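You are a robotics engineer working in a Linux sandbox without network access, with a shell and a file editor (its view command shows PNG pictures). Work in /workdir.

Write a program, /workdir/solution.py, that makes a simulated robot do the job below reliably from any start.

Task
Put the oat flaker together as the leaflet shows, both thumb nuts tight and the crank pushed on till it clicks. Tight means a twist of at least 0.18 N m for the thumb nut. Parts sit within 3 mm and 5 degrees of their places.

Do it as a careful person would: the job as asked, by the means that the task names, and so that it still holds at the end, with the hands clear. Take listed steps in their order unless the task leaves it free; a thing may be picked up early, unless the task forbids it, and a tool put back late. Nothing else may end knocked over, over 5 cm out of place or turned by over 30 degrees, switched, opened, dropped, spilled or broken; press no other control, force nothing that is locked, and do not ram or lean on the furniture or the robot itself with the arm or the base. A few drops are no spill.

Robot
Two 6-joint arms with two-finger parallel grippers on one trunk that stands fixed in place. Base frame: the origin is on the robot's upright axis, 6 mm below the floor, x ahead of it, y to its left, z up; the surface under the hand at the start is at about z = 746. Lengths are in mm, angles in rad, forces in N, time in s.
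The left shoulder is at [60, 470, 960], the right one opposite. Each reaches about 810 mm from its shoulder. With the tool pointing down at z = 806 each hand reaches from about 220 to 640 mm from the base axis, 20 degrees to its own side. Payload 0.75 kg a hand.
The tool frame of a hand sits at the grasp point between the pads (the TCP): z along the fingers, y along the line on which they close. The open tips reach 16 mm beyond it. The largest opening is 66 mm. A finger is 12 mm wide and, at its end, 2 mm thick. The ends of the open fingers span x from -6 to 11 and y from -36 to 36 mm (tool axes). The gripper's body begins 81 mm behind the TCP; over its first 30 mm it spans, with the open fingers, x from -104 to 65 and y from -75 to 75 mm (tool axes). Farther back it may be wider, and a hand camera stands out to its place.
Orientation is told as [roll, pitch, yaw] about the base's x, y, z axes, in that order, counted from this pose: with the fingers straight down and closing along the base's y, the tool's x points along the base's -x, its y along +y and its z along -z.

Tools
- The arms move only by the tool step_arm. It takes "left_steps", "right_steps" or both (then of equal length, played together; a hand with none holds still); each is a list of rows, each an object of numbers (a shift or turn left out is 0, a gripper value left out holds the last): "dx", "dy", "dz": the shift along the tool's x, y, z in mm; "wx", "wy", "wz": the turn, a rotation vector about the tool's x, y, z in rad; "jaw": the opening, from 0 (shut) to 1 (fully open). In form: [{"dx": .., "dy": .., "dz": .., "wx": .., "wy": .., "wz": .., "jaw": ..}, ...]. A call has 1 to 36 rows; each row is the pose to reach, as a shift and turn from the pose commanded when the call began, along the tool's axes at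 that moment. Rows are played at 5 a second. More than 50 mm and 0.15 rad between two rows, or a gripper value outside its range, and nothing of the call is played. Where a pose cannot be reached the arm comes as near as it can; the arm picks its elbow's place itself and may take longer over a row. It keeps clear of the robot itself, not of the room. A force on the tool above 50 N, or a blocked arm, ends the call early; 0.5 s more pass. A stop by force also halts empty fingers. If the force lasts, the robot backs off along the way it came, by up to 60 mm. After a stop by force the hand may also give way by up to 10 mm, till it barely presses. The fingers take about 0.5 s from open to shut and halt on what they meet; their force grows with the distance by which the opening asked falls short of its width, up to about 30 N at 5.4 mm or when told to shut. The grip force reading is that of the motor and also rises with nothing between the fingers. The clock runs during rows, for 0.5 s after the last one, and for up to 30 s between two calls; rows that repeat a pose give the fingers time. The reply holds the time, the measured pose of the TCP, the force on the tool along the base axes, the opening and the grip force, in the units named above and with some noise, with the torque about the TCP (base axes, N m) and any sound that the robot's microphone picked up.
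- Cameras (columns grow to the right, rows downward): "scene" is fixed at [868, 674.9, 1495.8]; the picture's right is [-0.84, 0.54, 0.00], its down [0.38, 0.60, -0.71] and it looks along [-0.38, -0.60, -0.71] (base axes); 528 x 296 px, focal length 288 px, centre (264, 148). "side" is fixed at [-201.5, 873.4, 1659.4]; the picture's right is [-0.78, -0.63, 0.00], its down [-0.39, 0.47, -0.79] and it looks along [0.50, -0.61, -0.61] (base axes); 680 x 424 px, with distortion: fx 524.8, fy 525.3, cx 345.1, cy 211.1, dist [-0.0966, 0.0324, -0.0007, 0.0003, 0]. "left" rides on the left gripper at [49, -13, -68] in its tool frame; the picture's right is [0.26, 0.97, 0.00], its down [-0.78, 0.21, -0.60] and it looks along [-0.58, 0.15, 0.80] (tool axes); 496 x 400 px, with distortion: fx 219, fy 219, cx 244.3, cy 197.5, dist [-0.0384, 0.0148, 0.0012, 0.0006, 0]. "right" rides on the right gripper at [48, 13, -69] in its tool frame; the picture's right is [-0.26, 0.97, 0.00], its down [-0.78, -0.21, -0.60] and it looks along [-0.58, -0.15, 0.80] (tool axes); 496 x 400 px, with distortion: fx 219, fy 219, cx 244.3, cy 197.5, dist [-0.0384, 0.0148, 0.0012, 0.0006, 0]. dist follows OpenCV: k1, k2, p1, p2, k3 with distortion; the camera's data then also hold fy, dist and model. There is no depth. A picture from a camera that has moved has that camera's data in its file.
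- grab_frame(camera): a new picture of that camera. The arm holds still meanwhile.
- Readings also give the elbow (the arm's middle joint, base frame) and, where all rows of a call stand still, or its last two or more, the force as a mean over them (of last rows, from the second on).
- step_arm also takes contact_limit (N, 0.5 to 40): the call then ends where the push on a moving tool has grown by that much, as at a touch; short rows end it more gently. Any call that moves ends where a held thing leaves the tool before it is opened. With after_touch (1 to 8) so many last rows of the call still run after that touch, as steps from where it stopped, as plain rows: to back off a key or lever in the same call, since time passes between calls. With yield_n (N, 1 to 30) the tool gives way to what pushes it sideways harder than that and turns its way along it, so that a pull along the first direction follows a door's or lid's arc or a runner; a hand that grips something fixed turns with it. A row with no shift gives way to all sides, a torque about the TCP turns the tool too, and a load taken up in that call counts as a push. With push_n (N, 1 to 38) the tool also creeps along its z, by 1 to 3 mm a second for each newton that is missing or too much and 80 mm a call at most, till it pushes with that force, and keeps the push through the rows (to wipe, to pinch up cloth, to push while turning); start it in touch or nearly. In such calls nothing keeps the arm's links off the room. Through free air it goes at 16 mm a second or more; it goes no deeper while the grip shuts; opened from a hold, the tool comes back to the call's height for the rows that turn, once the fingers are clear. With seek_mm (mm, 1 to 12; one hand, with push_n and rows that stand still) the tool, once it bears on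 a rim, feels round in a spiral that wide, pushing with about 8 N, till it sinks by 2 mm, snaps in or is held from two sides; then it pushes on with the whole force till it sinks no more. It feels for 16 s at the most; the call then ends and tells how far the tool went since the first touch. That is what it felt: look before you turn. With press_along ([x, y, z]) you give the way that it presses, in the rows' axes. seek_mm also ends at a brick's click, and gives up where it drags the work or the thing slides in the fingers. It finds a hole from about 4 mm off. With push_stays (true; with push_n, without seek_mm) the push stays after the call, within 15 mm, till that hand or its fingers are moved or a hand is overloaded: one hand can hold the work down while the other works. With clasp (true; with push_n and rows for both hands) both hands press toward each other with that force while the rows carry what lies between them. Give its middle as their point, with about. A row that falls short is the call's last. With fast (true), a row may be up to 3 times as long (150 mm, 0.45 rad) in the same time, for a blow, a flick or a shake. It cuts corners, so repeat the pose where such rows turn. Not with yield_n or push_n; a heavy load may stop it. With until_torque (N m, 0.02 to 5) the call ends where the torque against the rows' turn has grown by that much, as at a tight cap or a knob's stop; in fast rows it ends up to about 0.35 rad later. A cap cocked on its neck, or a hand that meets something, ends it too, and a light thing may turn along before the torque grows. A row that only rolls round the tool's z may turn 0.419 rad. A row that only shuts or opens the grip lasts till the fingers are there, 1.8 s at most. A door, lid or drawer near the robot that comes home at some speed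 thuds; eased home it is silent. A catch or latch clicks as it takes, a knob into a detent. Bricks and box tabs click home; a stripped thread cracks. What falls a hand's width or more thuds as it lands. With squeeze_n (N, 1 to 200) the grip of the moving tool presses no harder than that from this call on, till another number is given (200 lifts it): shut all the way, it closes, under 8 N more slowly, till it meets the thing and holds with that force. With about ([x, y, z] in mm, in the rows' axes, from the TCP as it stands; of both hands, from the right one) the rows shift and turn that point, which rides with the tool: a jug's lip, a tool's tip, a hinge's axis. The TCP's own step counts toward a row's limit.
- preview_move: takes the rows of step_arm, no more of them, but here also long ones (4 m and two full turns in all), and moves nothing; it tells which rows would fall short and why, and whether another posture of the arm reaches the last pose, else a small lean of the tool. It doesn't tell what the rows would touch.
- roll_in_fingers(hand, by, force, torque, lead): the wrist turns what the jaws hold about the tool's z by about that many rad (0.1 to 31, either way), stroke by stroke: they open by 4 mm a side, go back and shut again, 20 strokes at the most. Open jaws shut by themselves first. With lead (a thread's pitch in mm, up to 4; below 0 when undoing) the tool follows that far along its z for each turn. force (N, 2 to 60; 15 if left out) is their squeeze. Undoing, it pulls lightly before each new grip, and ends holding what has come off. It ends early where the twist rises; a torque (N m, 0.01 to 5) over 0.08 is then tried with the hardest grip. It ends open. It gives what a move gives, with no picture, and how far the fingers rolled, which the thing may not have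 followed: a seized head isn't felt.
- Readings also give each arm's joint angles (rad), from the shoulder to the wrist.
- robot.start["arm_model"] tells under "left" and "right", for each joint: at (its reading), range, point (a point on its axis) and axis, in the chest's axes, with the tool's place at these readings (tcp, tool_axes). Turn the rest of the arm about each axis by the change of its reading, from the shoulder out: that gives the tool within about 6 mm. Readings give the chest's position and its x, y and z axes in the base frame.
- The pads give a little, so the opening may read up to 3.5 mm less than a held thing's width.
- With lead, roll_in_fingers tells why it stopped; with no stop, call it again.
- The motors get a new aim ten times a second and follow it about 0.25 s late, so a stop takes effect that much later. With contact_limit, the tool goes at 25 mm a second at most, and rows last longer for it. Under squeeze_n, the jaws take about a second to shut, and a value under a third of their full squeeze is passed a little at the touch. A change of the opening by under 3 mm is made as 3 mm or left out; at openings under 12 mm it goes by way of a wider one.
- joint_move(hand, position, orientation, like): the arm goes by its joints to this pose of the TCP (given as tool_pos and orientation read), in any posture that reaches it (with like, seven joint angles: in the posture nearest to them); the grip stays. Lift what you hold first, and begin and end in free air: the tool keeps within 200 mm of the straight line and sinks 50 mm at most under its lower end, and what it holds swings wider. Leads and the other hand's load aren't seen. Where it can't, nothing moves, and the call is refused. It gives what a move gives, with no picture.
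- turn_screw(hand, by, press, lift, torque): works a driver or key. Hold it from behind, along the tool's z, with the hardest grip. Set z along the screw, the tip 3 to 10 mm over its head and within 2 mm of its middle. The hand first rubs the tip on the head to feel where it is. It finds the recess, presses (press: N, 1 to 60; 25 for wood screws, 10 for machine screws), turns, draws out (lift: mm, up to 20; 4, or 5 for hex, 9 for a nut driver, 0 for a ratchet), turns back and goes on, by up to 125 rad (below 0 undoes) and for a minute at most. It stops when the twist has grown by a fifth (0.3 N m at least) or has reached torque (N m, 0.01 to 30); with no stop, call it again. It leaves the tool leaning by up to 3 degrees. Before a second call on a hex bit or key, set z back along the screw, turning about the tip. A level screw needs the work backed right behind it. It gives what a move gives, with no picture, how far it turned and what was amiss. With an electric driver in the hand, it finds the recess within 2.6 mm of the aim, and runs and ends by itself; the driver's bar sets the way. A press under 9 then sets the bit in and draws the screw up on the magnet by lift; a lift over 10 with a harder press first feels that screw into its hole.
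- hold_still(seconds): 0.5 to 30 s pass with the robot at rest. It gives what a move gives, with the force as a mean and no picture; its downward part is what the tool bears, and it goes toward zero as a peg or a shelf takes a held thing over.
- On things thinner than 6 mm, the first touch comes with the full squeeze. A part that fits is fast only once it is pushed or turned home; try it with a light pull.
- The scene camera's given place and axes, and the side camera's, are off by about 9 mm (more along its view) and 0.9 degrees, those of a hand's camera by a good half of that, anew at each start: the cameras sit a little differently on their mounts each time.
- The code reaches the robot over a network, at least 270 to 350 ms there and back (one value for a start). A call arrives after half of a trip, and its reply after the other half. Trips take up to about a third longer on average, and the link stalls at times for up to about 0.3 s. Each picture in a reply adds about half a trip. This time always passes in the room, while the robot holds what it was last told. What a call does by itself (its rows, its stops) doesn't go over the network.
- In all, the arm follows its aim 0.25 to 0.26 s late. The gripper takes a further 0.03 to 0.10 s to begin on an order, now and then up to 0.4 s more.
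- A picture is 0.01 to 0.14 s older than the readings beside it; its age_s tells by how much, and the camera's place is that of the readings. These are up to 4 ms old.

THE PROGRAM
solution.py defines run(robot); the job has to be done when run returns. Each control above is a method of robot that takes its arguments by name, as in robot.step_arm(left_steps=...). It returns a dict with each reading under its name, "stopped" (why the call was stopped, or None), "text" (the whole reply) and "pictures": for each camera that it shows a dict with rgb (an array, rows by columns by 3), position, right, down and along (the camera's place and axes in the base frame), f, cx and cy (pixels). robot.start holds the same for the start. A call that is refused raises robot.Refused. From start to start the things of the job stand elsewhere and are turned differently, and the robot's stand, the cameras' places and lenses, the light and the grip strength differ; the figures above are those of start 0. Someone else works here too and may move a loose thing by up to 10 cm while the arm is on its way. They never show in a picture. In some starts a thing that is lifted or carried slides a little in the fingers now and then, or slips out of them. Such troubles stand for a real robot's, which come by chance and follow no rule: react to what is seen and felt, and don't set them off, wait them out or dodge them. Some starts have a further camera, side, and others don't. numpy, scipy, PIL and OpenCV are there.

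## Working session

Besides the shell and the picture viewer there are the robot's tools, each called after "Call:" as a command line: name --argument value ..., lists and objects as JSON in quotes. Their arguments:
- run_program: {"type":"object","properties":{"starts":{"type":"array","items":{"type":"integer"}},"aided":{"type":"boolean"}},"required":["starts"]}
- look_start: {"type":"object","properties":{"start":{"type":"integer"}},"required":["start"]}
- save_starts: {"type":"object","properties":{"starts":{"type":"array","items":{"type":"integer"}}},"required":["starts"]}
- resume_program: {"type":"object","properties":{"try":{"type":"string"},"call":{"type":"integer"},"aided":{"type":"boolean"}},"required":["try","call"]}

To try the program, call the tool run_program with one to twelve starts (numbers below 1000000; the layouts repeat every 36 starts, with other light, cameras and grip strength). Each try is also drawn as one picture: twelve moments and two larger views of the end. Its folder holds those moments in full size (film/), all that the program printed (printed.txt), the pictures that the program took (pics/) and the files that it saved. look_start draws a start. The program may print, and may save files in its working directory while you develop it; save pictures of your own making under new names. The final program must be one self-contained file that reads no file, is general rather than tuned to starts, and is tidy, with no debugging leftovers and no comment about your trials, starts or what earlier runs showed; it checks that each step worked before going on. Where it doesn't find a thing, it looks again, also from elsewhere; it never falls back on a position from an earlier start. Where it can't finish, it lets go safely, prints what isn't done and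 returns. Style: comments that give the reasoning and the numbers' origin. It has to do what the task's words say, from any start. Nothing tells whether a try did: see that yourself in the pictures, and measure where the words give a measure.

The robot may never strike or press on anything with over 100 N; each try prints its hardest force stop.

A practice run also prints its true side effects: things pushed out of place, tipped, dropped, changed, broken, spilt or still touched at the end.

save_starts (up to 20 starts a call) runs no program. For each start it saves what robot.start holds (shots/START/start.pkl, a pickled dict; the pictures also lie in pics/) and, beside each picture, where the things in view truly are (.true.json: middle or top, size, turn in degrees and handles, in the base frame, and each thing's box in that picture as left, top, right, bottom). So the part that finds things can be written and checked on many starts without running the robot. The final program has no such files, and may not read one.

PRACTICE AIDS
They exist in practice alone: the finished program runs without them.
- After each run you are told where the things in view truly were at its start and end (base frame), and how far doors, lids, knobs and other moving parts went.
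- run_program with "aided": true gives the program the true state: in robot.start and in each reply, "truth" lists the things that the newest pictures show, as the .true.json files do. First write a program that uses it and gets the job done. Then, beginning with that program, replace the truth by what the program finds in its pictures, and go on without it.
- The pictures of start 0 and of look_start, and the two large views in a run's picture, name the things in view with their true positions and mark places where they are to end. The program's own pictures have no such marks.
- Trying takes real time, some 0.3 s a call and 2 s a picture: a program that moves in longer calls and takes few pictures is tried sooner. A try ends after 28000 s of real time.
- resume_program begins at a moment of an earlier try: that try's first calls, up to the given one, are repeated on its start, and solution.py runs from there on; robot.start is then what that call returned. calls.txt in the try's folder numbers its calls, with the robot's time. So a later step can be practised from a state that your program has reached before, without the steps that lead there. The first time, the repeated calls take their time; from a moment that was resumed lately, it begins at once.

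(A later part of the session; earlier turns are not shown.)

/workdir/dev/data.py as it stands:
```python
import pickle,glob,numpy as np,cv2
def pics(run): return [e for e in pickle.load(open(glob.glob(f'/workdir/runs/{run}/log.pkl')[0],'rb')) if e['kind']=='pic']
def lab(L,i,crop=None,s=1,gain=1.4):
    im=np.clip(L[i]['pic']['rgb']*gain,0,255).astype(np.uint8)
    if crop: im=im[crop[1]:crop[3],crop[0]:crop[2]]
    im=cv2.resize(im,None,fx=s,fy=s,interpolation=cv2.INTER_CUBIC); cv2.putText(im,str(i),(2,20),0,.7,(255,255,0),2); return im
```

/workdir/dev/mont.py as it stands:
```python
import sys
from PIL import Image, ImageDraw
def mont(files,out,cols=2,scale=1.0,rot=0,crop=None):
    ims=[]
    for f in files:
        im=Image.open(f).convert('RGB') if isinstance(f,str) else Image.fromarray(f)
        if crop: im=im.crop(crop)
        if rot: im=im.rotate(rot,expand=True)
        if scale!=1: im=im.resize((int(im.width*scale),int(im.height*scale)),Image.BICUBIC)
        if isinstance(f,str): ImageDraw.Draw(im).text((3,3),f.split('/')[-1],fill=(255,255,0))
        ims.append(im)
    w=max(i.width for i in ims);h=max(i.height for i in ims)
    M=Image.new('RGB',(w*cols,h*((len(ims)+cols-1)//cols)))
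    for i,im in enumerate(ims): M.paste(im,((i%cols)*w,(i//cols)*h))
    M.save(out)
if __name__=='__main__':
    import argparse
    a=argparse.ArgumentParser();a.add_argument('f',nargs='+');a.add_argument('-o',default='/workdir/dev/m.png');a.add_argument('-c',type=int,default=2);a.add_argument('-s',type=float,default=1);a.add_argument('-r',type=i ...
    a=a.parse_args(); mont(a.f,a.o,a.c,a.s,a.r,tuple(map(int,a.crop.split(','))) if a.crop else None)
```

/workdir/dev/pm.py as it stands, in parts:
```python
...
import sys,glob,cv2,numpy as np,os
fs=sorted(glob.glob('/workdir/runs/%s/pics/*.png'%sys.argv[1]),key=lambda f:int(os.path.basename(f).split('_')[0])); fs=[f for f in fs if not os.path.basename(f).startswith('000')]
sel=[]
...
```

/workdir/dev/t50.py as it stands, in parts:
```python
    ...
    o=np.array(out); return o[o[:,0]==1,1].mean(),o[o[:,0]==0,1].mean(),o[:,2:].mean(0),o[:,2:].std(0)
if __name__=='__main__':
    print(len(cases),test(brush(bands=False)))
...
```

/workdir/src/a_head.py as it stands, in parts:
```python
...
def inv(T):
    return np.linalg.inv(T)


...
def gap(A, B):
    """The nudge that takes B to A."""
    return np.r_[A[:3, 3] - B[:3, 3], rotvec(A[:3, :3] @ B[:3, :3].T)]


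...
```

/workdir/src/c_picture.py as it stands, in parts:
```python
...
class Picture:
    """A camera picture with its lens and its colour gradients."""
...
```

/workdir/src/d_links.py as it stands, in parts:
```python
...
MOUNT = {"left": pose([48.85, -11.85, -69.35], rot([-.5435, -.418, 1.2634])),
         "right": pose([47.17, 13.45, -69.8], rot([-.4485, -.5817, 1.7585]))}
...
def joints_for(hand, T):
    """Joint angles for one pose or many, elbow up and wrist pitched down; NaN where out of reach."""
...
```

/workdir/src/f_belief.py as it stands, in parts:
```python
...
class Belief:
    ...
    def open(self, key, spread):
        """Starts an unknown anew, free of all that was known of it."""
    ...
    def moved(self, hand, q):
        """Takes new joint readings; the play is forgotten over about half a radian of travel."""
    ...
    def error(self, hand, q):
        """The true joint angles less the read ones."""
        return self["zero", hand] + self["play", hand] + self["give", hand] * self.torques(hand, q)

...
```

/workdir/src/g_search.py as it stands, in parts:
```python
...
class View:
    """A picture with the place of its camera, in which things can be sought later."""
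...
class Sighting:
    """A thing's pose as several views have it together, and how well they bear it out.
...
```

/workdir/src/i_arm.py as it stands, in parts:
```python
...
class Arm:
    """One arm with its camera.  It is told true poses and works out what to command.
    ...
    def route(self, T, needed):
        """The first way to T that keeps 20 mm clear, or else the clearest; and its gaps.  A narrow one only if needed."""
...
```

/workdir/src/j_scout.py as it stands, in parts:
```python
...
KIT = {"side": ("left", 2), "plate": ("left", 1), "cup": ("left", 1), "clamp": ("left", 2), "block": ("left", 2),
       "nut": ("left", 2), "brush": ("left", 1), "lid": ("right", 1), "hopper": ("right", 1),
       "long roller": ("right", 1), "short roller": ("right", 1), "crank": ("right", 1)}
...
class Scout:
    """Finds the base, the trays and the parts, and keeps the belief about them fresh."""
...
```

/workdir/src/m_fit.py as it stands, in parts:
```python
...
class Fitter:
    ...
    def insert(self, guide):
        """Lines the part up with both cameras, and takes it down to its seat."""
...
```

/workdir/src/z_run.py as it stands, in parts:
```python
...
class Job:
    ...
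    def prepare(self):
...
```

View /workdir/dev/m.png

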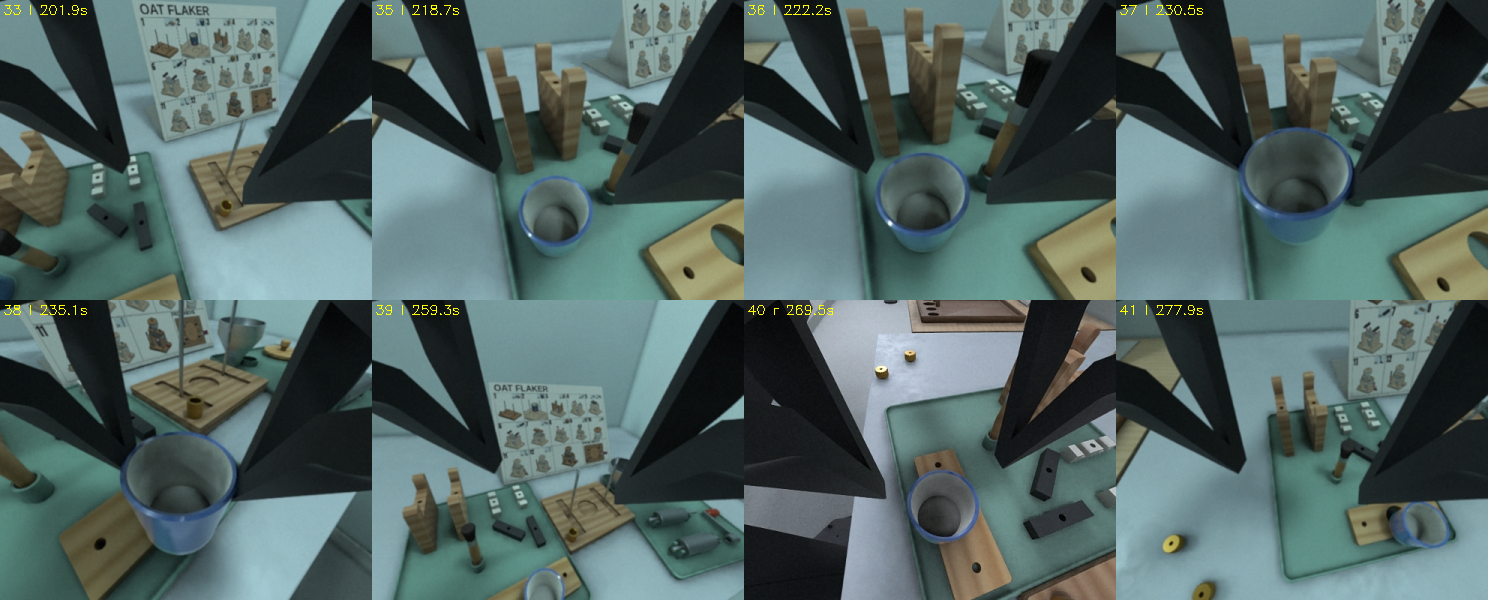

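```bash
cd /workdir; for r in runs/038_start* runs/04[56]_start*; do awk -v r=${r##*/} '/BODY/{n++; k[$4]++} /CHECKPOINT prepared/{printf "%s:%d@%ds%s ",r,n,$2,(k["brush"]?"":" NOBRUSH"); exit}' $r/log.txt; done; echo; cat runs/048_start1012/pics/048_left.json | cut -c1-600; sed -n 1,45p src/c_picture.py; ls dev/fake.py dev/core.py; cat dev/core.py
```

```text
038_start37:18@108s 038_start40:19@115s 038_start41:18@138s 038_start43:19@103s 038_start45:18@183s 038_start47:19@114s 038_start48:19@128s 038_start49:19@116s 038_start51:19@104s 038_start53:19@128s 038_start55:19@129s 038_start57:19@99s 045_start36:19@98s 045_start38:19@119s 045_start39:19@103s 045_start44:19@108s 045_start46:19@125s 045_start50:19@105s 045_start52:19@119s 045_start54:18@153s 045_start56:19@118s 045_start58:19@126s 045_start59:19@144s 045_start60:19@139s 046_start61:19@114s 046_start62:19@121s 046_start63:19@136s 046_start64:19@126s 046_start65:19@128s 046_start66:19@127s 046_start67:19@119s 046_start68:19@110s 046_start69:19@104s 046_start70:19@120s 046_start71:19@107s 046_start73:19@117s 
{"position": [379.9, 274.8, 1031.1], "right": [-0.2779, 0.9602, -0.0295], "down": [0.8089, 0.2505, 0.532], "along": [0.5182, 0.1239, -0.8463], "f": 219.0, "cx": 244.3, "cy": 197.5, "fy": 219.0, "dist": [-0.0384, 0.0148, 0.0012, 0.0006, 0], "model": "radial", "age_s": 0.11}


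# ---------------------------------------------------------------- matching shapes to pictures

class Picture:
    """A camera picture with its lens and its colour gradients."""

    BINS = 8

    def __init__(self, data):
        self.data, self.rgb = data, data["rgb"]
        self.h, self.w = self.rgb.shape[:2]
        self.f = np.array([data["f"], data.get("fy", data["f"])], float)
        self.c = np.array([data["cx"], data["cy"]], float)
        self.dist = np.array(data.get("dist", [0] * 5), float)
        u, _, vt = np.linalg.svd(np.array([data["right"], data["down"], data["along"]], float).T)
        self.told = pose(data["position"], u @ vt)
        # brightness, red against blue and green against both; hue counts more, as shade leaves it alone
        mix = np.array([[1 / 3, 1 / 3, 1 / 3], [.8, 0, -.8], [-.8, 1.6, -.8]], np.float32)
        layers = cv2.GaussianBlur(self.rgb.astype(np.float32), (0, 0), .7) @ mix.T
        layers[..., 1:] = cv2.GaussianBlur(np.ascontiguousarray(layers[..., 1:]), (0, 0), .7)
        # contrast is taken against the brightness nearby, so that a shadowed edge counts as a lit one does
        near = cv2.GaussianBlur(layers[..., 0], (0, 0), 5)[..., None] + 25
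        self.gx = cv2.Sobel(layers, cv2.CV_32F, 1, 0) / 8 / near
        self.gy = cv2.Sobel(layers, cv2.CV_32F, 0, 1) / 8 / near
        self.maps = {}

    def silhouette(self):
        """The same picture with all that is dark made one shade."""
        return Picture(dict(self.data, rgb=np.maximum(self.rgb, .35 * np.percentile(self.rgb, 85))))

    def project(self, p):
        x, y = (p[..., i] / np.maximum(p[..., 2], 1) for i in (0, 1))
        r2 = np.minimum(x * x + y * y, 4)
        k1, k2, p1, p2, k3 = self.dist
        s = 1 + r2 * (k1 + r2 * (k2 + r2 * k3))
        return self.c + self.f * np.stack([x * s + 2 * p1 * x * y + p2 * (r2 + 2 * x * x),
                                           y * s + 2 * p2 * x * y + p1 * (r2 + 2 * y * y)], -1)

    def rays(self, uv):
        K = np.array([[self.f[0], 0, self.c[0]], [0, self.f[1], self.c[1]], [0, 0, 1]])
        xy = cv2.undistortPoints(np.array(uv, float).reshape(-1, 1, 2), K, self.dist).reshape(-1, 2)
        return np.c_[xy, np.ones(len(xy))]

    def inside(self, uv, margin=3):
dev/core.py
dev/fake.py
import glob,sys
import os; os.environ["OMP_NUM_THREADS"]=os.environ["OPENBLAS_NUM_THREADS"]="1"
sys.path.insert(0,'/workdir/dev')
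for f in sorted(glob.glob('/workdir/src/*.py')): exec(compile(open(f).read(),f,'exec'))
from data import pics,lab
from mont import mont
import json,pickle,time
SC=np.array(json.load(open('/workdir/dev/scales.json')))*.9627
np.set_printoptions(precision=2,suppress=True,linewidth=180)
def draw(pic,lines,s=2,crop=None,gain=1.3,text=''):
    im=cv2.resize(np.clip(pic.rgb*gain,0,255).astype(np.uint8),None,fx=s,fy=s,interpolation=cv2.INTER_CUBIC)
    for l in lines:
        if l is None or not l.length: continue
        f=getattr(l,'found',np.ones(len(l.uv))*-1)
        for uv,k in zip(l.uv,f):
            u,v=np.round((uv+.5)*s-.5).astype(int); r=0 if s<3 else 1
            cv2.circle(im,(u,v),r,(0,255,255) if k<0 else (0,255,0) if k>.35 else (255,0,0),-1)
    if crop is not None:
        x0,y0,w,h=crop; x0=int(np.clip(x0,0,pic.w-w)); y0=int(np.clip(y0,0,pic.h-h)); im=im[y0*s:(y0+h)*s,x0*s:(x0+w)*s].copy()
    cv2.putText(im,text,(3,16),0,.55,(255,255,0),1)
    return im
def cov(*s): return np.diag(np.array(s,float)**2)
```

```bash
cd /workdir; cat > dev/replay.py <<'EOF'
"""replay.py RUN [v]: prepare() on the run's own pictures; moves are stubbed"""
import sys,os
sys.path.insert(0,'/workdir/dev')
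import core; from core import *
core.LOG=lambda *a:None
def load(run):
    fs=sorted(glob.glob('/workdir/runs/%s/pics/*.png'%run),key=lambda f:int(os.path.basename(f).split('_')[0]))
    return [f for f in fs if not os.path.basename(f).startswith('000')]
S=dict(i=0,fs=[],views={})
def look(arm):
    f=S['fs'][S['i']]; S['i']+=1
    if arm.hand not in f.split('/')[-1]: raise KeyError('diverged at %d'%(S['i']-1))
    d=json.load(open(f[:-3]+'json')); d['rgb']=cv2.imread(f)[...,::-1].copy(); pic=Picture(d); pic.n=S['i']-1
    arm.belief.moved(arm.hand,joints_for(arm.hand,pic.told@inv(MOUNT[arm.hand])))
    if 'want' in S and (m:=np.linalg.norm(gap(S['want'],arm.tool)[:3]))>25: print('   (pic %d is %.0f mm from the asked pose)'%(pic.n,m))
    return pic
def travel(arm,T,needed=True):
    arm.route(T,needed); q=joints_for(arm.hand,T); arm.belief.moved(arm.hand,q-arm.belief.error(arm.hand,q)); S['want']=T
Arm.look=look; Arm.travel=travel; Arm.jump=lambda a,q:a.belief.moved(a.hand,q); Arm.note=lambda a,r:None
_vi=View.__init__
def vi(s,b,h,p): _vi(s,b,h,p); S['views'][p.n]=s
View.__init__=vi
class R: start={}
def replay(run):
    S.update(i=0,fs=load(run),views={}); S.pop('want',0); job=Job(R)
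    try: job.prepare()
    except KeyError as e: print(e)
    return job
if __name__=='__main__':
    kinds=os.environ.get('K','').split(',')
    _si=Sighting.__init__
    def si(s,kind,T,spread,views,but=()):
        _si(s,kind,T,spread,views,but)
        if kind in kinds and s.share>.2: print('  pic',S['i']-1,kind,len(views),'merit %.2f share %.2f w %.1f paint %.2f'%(s.merit,s.share,s.weight,s.paint),np.round(s.T[:3,3]),'up %.1f'%s.T[2,2])
    Sighting.__init__=si
    _f=Scout.forget
    Scout.forget=lambda s,b:(print('  pic',S['i']-1,'FORGET',b.kind),_f(s,b))
    for run in sys.argv[1:]:
        job=replay(run); print(run,'pics',S['i'],'lacks',list(filter(job.scout.lacks,KIT)),flush=True)
EOF
python dev/replay.py 048_start1012; for r in 038_start37 038_start45 045_start54; do awk '/BODY/{printf "%s,",$4} /CHECKPOINT prepared/{exit}' runs/$r/log.txt; echo; done
```

```text
   (pic 27 is 758 mm from the asked pose)
   (pic 28 is 565 mm from the asked pose)
   (pic 29 is 558 mm from the asked pose)
   (pic 30 is 115 mm from the asked pose)
   (pic 31 is 606 mm from the asked pose)
   (pic 32 is 408 mm from the asked pose)
048_start1012 pics 33 lacks ['side', 'plate', 'clamp', 'nut', 'brush']
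base,lid,hopper,long,short,crank,left,side,side,plate,cup,clamp,clamp,block,block,nut,nut,brush,
base,right,lid,hopper,long,short,crank,left,side,side,plate,cup,clamp,clamp,block,nut,nut,brush,
base,right,lid,hopper,long,short,crank,left,side,side,plate,cup,clamp,clamp,block,block,nut,brush,
```

```bash
cd /workdir && ls && ls src dev && wc -l src/*.py && cat dev/mk.sh dev/final.sh && cat dev/hooks.py
```

```text
__pycache__
dev
pics
runs
shots
solution.py
src
start0
dev:
G.json
bases.py
bases.txt
bundle.py
cal.pkl
cmp.py
core.py
data.py
dry.py
drycrank.py
e1.py
e2.py
e28.py
e29.py
e3.py
e4.py
e5.py
ed.py
ent.py
ex1.py
ex2.py
ex3.py
ex4.py
ex5.py
fake.py
final.sh
final_048.py
fitparts.py
fric.pkl
geo.py
hooks.py
lg.sh
lib0.py
lib1.py
lint.py
m.png
m1.png
m2.png
m_scene.png
m_side.png
mk.sh
models0.py
models1.py
mont.py
moved.py
nut.py
nuttot.py
nutyaw.py
old_g_search.py
old_j_scout.py
one.py
pm.py
prep_011_start1.pkl
prep_011_start10.pkl
prep_011_start14.pkl
prep_011_start2.pkl
prep_011_start3.pkl
prep_011_start4.pkl
prep_011_start5.pkl
prep_011_start7.pkl
prep_011_start8.pkl
prep_011_start9.pkl
probe_rows.pkl
replay.py
scales.json
sh.py
src_038
src_045
src_046
src_048
src_before_028
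src_before_032
src_before_034
src_before_035
src_before_038
synth.py
t1.py
t10.py
t11.py
t12.py
t13.py
t14.py
t15.py
t16.py
t17.py
t18.py
t19.py
t2.py
t20.py
t21.py
t22.py
t23.py
t24.py
t25.py
t26.py
t27.py
t3.py
t30.py
t31.py
t32.py
t33.py
t34.py
t35.py
t36.py
t37.py
t38.py
t39.py
t4.py
t40.py
t41.py
t42.py
t43.py
t44.py
t45.py
t46.py
t47.py
t48.py
t49.py
t5.py
t50.py
t51.py
t52.py
t6.py
t7.py
t8.py
t9.py
tr.sh
truth.py
v.py
x1.py
x10.py
x2.py
x3.py
x4.py
x5.py
x6.py
x7.py
x8.py
x9.py

src:
a_head.py
b_shape.py
c_picture.py
d_links.py
e_parts.py
f_belief.py
g_search.py
h_room.py
i_arm.py
j_scout.py
k_plan.py
l_steps.py
m_fit.py
n_nut.py
o_crank.py
z_run.py
   104 src/a_head.py
   153 src/b_shape.py
   230 src/c_picture.py
    75 src/d_links.py
   189 src/e_parts.py
   181 src/f_belief.py
   180 src/g_search.py
   121 src/h_room.py
   301 src/i_arm.py
   365 src/j_scout.py
   222 src/k_plan.py
    73 src/l_steps.py
   310 src/m_fit.py
   121 src/n_nut.py
   117 src/o_crank.py
   134 src/z_run.py
  2876 total
#!/bin/bash
# usage: mk.sh [extra.py ...]  -> solution.py with dev hooks
cd /workdir; cat src/*.py dev/hooks.py "$@" > solution.py; python -m py_compile solution.py
#!/bin/bash
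# the tidy build: no hooks, no LOG or #DEV lines
cd /workdir; cat src/*.py | grep -vE "^\s*LOG\(|#DEV" > solution.py; python -m py_compile solution.py
# ======== development hooks (not part of the final program)
import pickle as _pk, time as _tm, traceback as _tb, sys as _sys, io as _io, os as _os
np.set_printoptions(precision=2,suppress=True,linewidth=200)
_NS=globals(); _S=dict(n=0,pics=0,t=0,job=None,log=None,shots=[],cpu=_tm.process_time())
def LOG(*a):
    if _S['log'] is None: _S['log']=open('log.txt','w')
    _S['log'].write('%4d %6.1f '%(_S['n'],_S['t'])+' '.join(('%.2f'%x if isinstance(x,float) else str(x)) for x in a)+'\n'); _S['log'].flush()
class _P(_pk.Pickler):
    def persistent_id(s,o):
        if isinstance(o,type) and _NS.get(o.__name__) is o: return ('c',o.__name__)
        if isinstance(o,Shape):
            for k,v in SHAPES.items():
                if v is o: return ('s',k)
        if isinstance(o,_Spy) or type(o).__name__ in('Robot','Fake'): return ('r',0)
class _U(_pk.Unpickler):
    def persistent_load(s,p): return _NS[p[1]] if p[0]=='c' else SHAPES[p[1]] if p[0]=='s' else _S.get('robot')
def _dumps(o): f=_io.BytesIO(); _P(f).dump(o); return f.getvalue()
def _loads(b): return _U(_io.BytesIO(b)).load()
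class _Cap(BaseException): pass
class _Spy:
    def __init__(s,r): s._r=r; s.start=r.start; s.Refused=r.Refused
    def __getattr__(s,name):
        def call(**k):
            if _S['t']>_NS.get('CAP',3400): LOG('CAPPED'); raise _Cap()
            try: r=getattr(s._r,name)(**k)
            except s.Refused as e: LOG('REFUSED',name,e); raise
            finally: _S['n']+=1
            _S['t']=r.get('time_s',_S['t']); _S['last']=r if name!='grab_frame' else _S.get('last')
            if name=='grab_frame': _S['raw']=r['pictures'][k['camera']]; _S['truth']=r.get('truth')
            odd=[l for l in r.get('text','').split('\n') if l and not l.startswith(('time_s','left_','right_','chest','stops so far','left joints allow','right joints allow'))]
            if odd and name!='grab_frame': LOG('TEXT',name,' | '.join(odd))
            return r
        return call
def _wrap(cls,name,before=None,after=None):
    f=getattr(cls,name)
    def g(*a,**k):
        if before: before(*a,**k)
        r=f(*a,**k)
        if after: after(r,*a,**k)
        return r
    setattr(cls,name,g)
def _looked(pic,arm):
    pic.n=_S['pics']; _S['pics']+=1; LOG('PIC',pic.n,arm.hand)
    for t in _S.get('truth') or []:
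        if _S.get('kind') and t['name'].endswith(_S['kind']): LOG('  TRUTH',t['name'],t['centre'],'yaw',t.get('yaw'),'tilt',t.get('tilt'),t.get('foot_top_z'))
    _os.makedirs('shots',exist_ok=True); _pk.dump(dict(raw=_S['raw'],hand=arm.hand,job=_dumps(_S['job']),n=_S['n']),open('shots/%03d.pkl'%pic.n,'wb'))
_wrap(Arm,'look',after=_looked)
def _matched(m,B,h,pic,body,*a,**k):
    if m.share>0 and (body.hand or m.seen>.3):
        C=B.camera(h); d=gap(C@m.T,B.where(body))
        LOG('  match',body.kind+('*' if body.hand else ''),'share %.2f len %d seen %.2f sur %.1f'%(m.share,m.length,m.seen,m.surprise),d[:3],d[3:]/DEG)
_wrap(Belief,'match',after=_matched)
_wrap(Sighting,'__init__',after=lambda r,s,kind,T,spread,views,*a: len(views)>1 and s.merit>.4 and LOG('  sighting',kind,'%.2f w%.1f p%.2f'%(s.merit,s.weight,s.paint),np.round(s.T[:3,3])))
_wrap(Scout,'forget',before=lambda s,b: LOG('FORGET',b.kind))
_wrap(Fitter,'take',before=lambda s,l: LOG('TAKE',l.body.kind,l.hand,'cost %.1f tilt %.0f w %.1f'%(l.cost,math.acos(np.clip(-l.tool[2,2],-1,1))/DEG,l.width),'spot',None if l.spot is None else np.round(l.spot[:3,3])))
_wrap(Fitter,'check_load',after=lambda r,s,arm,*o: LOG('  load',gap(arm.load.T,np.eye(4))[:3],'doubt',s.belief.doubt(arm.load)*[1,1,1,57,57,57]))
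_wrap(Arm,'grip',after=lambda r,arm,*a,**k: LOG('  grip',arm.hand,'%.1f -> %.1f'%(arm.opening,arm.width)))
_wrap(Job,'attempt',before=lambda job,step: _check('attempt '+step.name))
_wrap(Job,'attempt',before=lambda job,step: _S.update(kind=step.kind))
def _followed(r,arm,path,speed,*a,**k):
    d=gap(arm.tool,tool_at(arm.hand,path[-1])); LOG('  move',arm.hand,'v%d'%np.max(speed),'to',np.round(arm.tool[:3,3],1),'err',np.round(d[:3],1),np.round(d[3:]/DEG,1),'w %.1f'%arm.width,'F',_S['last'][arm.hand+'_ft_force'])
    if arm.sure: open('joints.txt','a').write(repr((arm.hand,arm.aim.tolist(),arm.belief.q[arm.hand].tolist(),list(_S['last'][arm.hand+'_ft_force'])+list(_S['last'][arm.hand+'_moment']),arm.load and arm.load.kind))+'\n')
_wrap(Arm,'follow',after=_followed)
def _report(job):
    B=job.belief; LOG('size',B.size)
    for h in HANDS: LOG(h,'zero',B['zero',h]*1e3,'give',B['give',h]*1e3,'seat',B['seat',h]*[1,1,1,1e3,1e3,1e3],'learnt',np.round(job.arms[h].learnt.ravel()*1e3))
    for b in B.bodies: T=B.where(b); LOG('BODY',b.kind,np.round(carry(T,b.shape.middle*B.size),1),'yaw %.0f tilt %.1f'%(yaw_of(T)/DEG,math.acos(min(1,T[2,2]))/DEG),'fitted' if b.fitted else '')
def _check(name): _os.makedirs('cp',exist_ok=True); _pk.dump(dict(job=_dumps(_S['job']),n=_S['n']),open('cp/%04d.pkl'%_S['n'],'wb')); LOG('CHECKPOINT',name,'cpu %.0f'%(_tm.process_time()-_S['cpu']))
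_wrap(Job,'__init__',before=lambda job,robot: _S.update(job=job))
_wrap(Job,'prepare',after=lambda r,job: (_report(job),_check('prepared')))
def _upgrade(job):
    for a in job.arms.values():
        for k,v in dict(hold=0.,dropped=None,heard='',prop=np.zeros(6),squeeze=200,squeeze_told=200,arms=job.arms,mounts=[]).items(): a.__dict__.setdefault(k,v)
    job.scout.__dict__.setdefault('strayed',False); job.room.__dict__.setdefault('shyness',5.); job.room.__dict__.setdefault('behind',0.); job.room.__dict__.setdefault('barred',[]); job.fitter.__dict__.setdefault('taken_from',None); job.fitter.__dict__.setdefault('taken_with',None); job.__dict__.setdefault('doubts',[])
    new={s.name:s for s in leaflet()}
    for s in job.steps: s.__dict__.update({k:v for k,v in new[s.name].__dict__.items() if k not in('body','done','turns') or k not in s.__dict__})
_wrap(Scout,'track_flaker',after=lambda r,s,*a: r and LOG('SLID',a[2].kind,s.base.T[:3,3],yaw_of(s.base.T)/DEG))
_wrap(Scout,'find_flaker',before=lambda s,*a: LOG('STRAYED'))
def _guard(cls,name):
    f=getattr(cls,name)
    def g(*a,**k):
        try: return f(*a,**k)
        except Trouble: raise
        except Exception as e: LOG('BUG Error',_tb.format_exc()[-900:]); raise Trouble('bug')
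    setattr(cls,name,g)
_guard(Job,'attempt'); _guard(Fitter,'clear')
_run=run
def run(robot):
    _S['robot']=spy=_Spy(robot)
    try:
        if 'RESUME' in _NS:
            cp=_pk.load(open(RESUME,'rb')); _S['n']=cp['n']; _S['job']=job=_loads(cp['job']); _S['last']=robot.start; _upgrade(job); job.arms['left'].note(robot.start); resumed(job)
        else: _run(spy)
    except _Cap: print('capped')
    except Exception: LOG(_tb.format_exc()); print(_tb.format_exc()[-700:])
    finally:
        if _S['job']: _report(_S['job']); _check('end')
def _nearest(arm,q):
    R=arm.room; B=arm.belief; T=tool_at(arm.hand,q)[None]; o=max(arm.width,arm.opening); out=[]
    for b,th in zip([b.kind for b in B.bodies if not b.hand]+['furniture','deck'],R.things()):
        out.append((R.beside(T,o,[th],30)[0],'hand-'+b))
        if arm.load: out.append((apart(arm.load.shape,T@arm.load.T,B.size,*th,30)[0],'load-'+b))
    return '%.1f %s (all %.1f) at %s'%(*min(out),arm.gaps([q])[0],np.round(T[0,:3,3]))
_route=Arm.route
def _route2(arm,T,*a):
    seen=[]; g=arm.gaps
    def gaps(path,cap=20): r=g(path,cap); seen.append((path,r)); return r
    arm.gaps=gaps
    try: return _route(arm,T,*a)
    except NoWay:
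        del arm.gaps
        for path,r in seen[:3*a[0]]: LOG('   NOROUTE',len(path),_nearest(arm,path[int(np.argmin(r))]) if np.isfinite(path).all() else 'nan')
        LOG('   NOROUTE q',arm.joints,joints_for(arm.hand,T)); raise
    finally: arm.__dict__.pop('gaps',None)
Arm.route=_route2
_slide=Arm.slide
def _slide2(arm,T,*a,**k):
    try: return _slide(arm,T,*a,**k)
    except NoWay: LOG('   NOLINE',arm.joints,joints_for(arm.hand,T),gap(T,arm.tool)); raise
Arm.slide=_slide2
```

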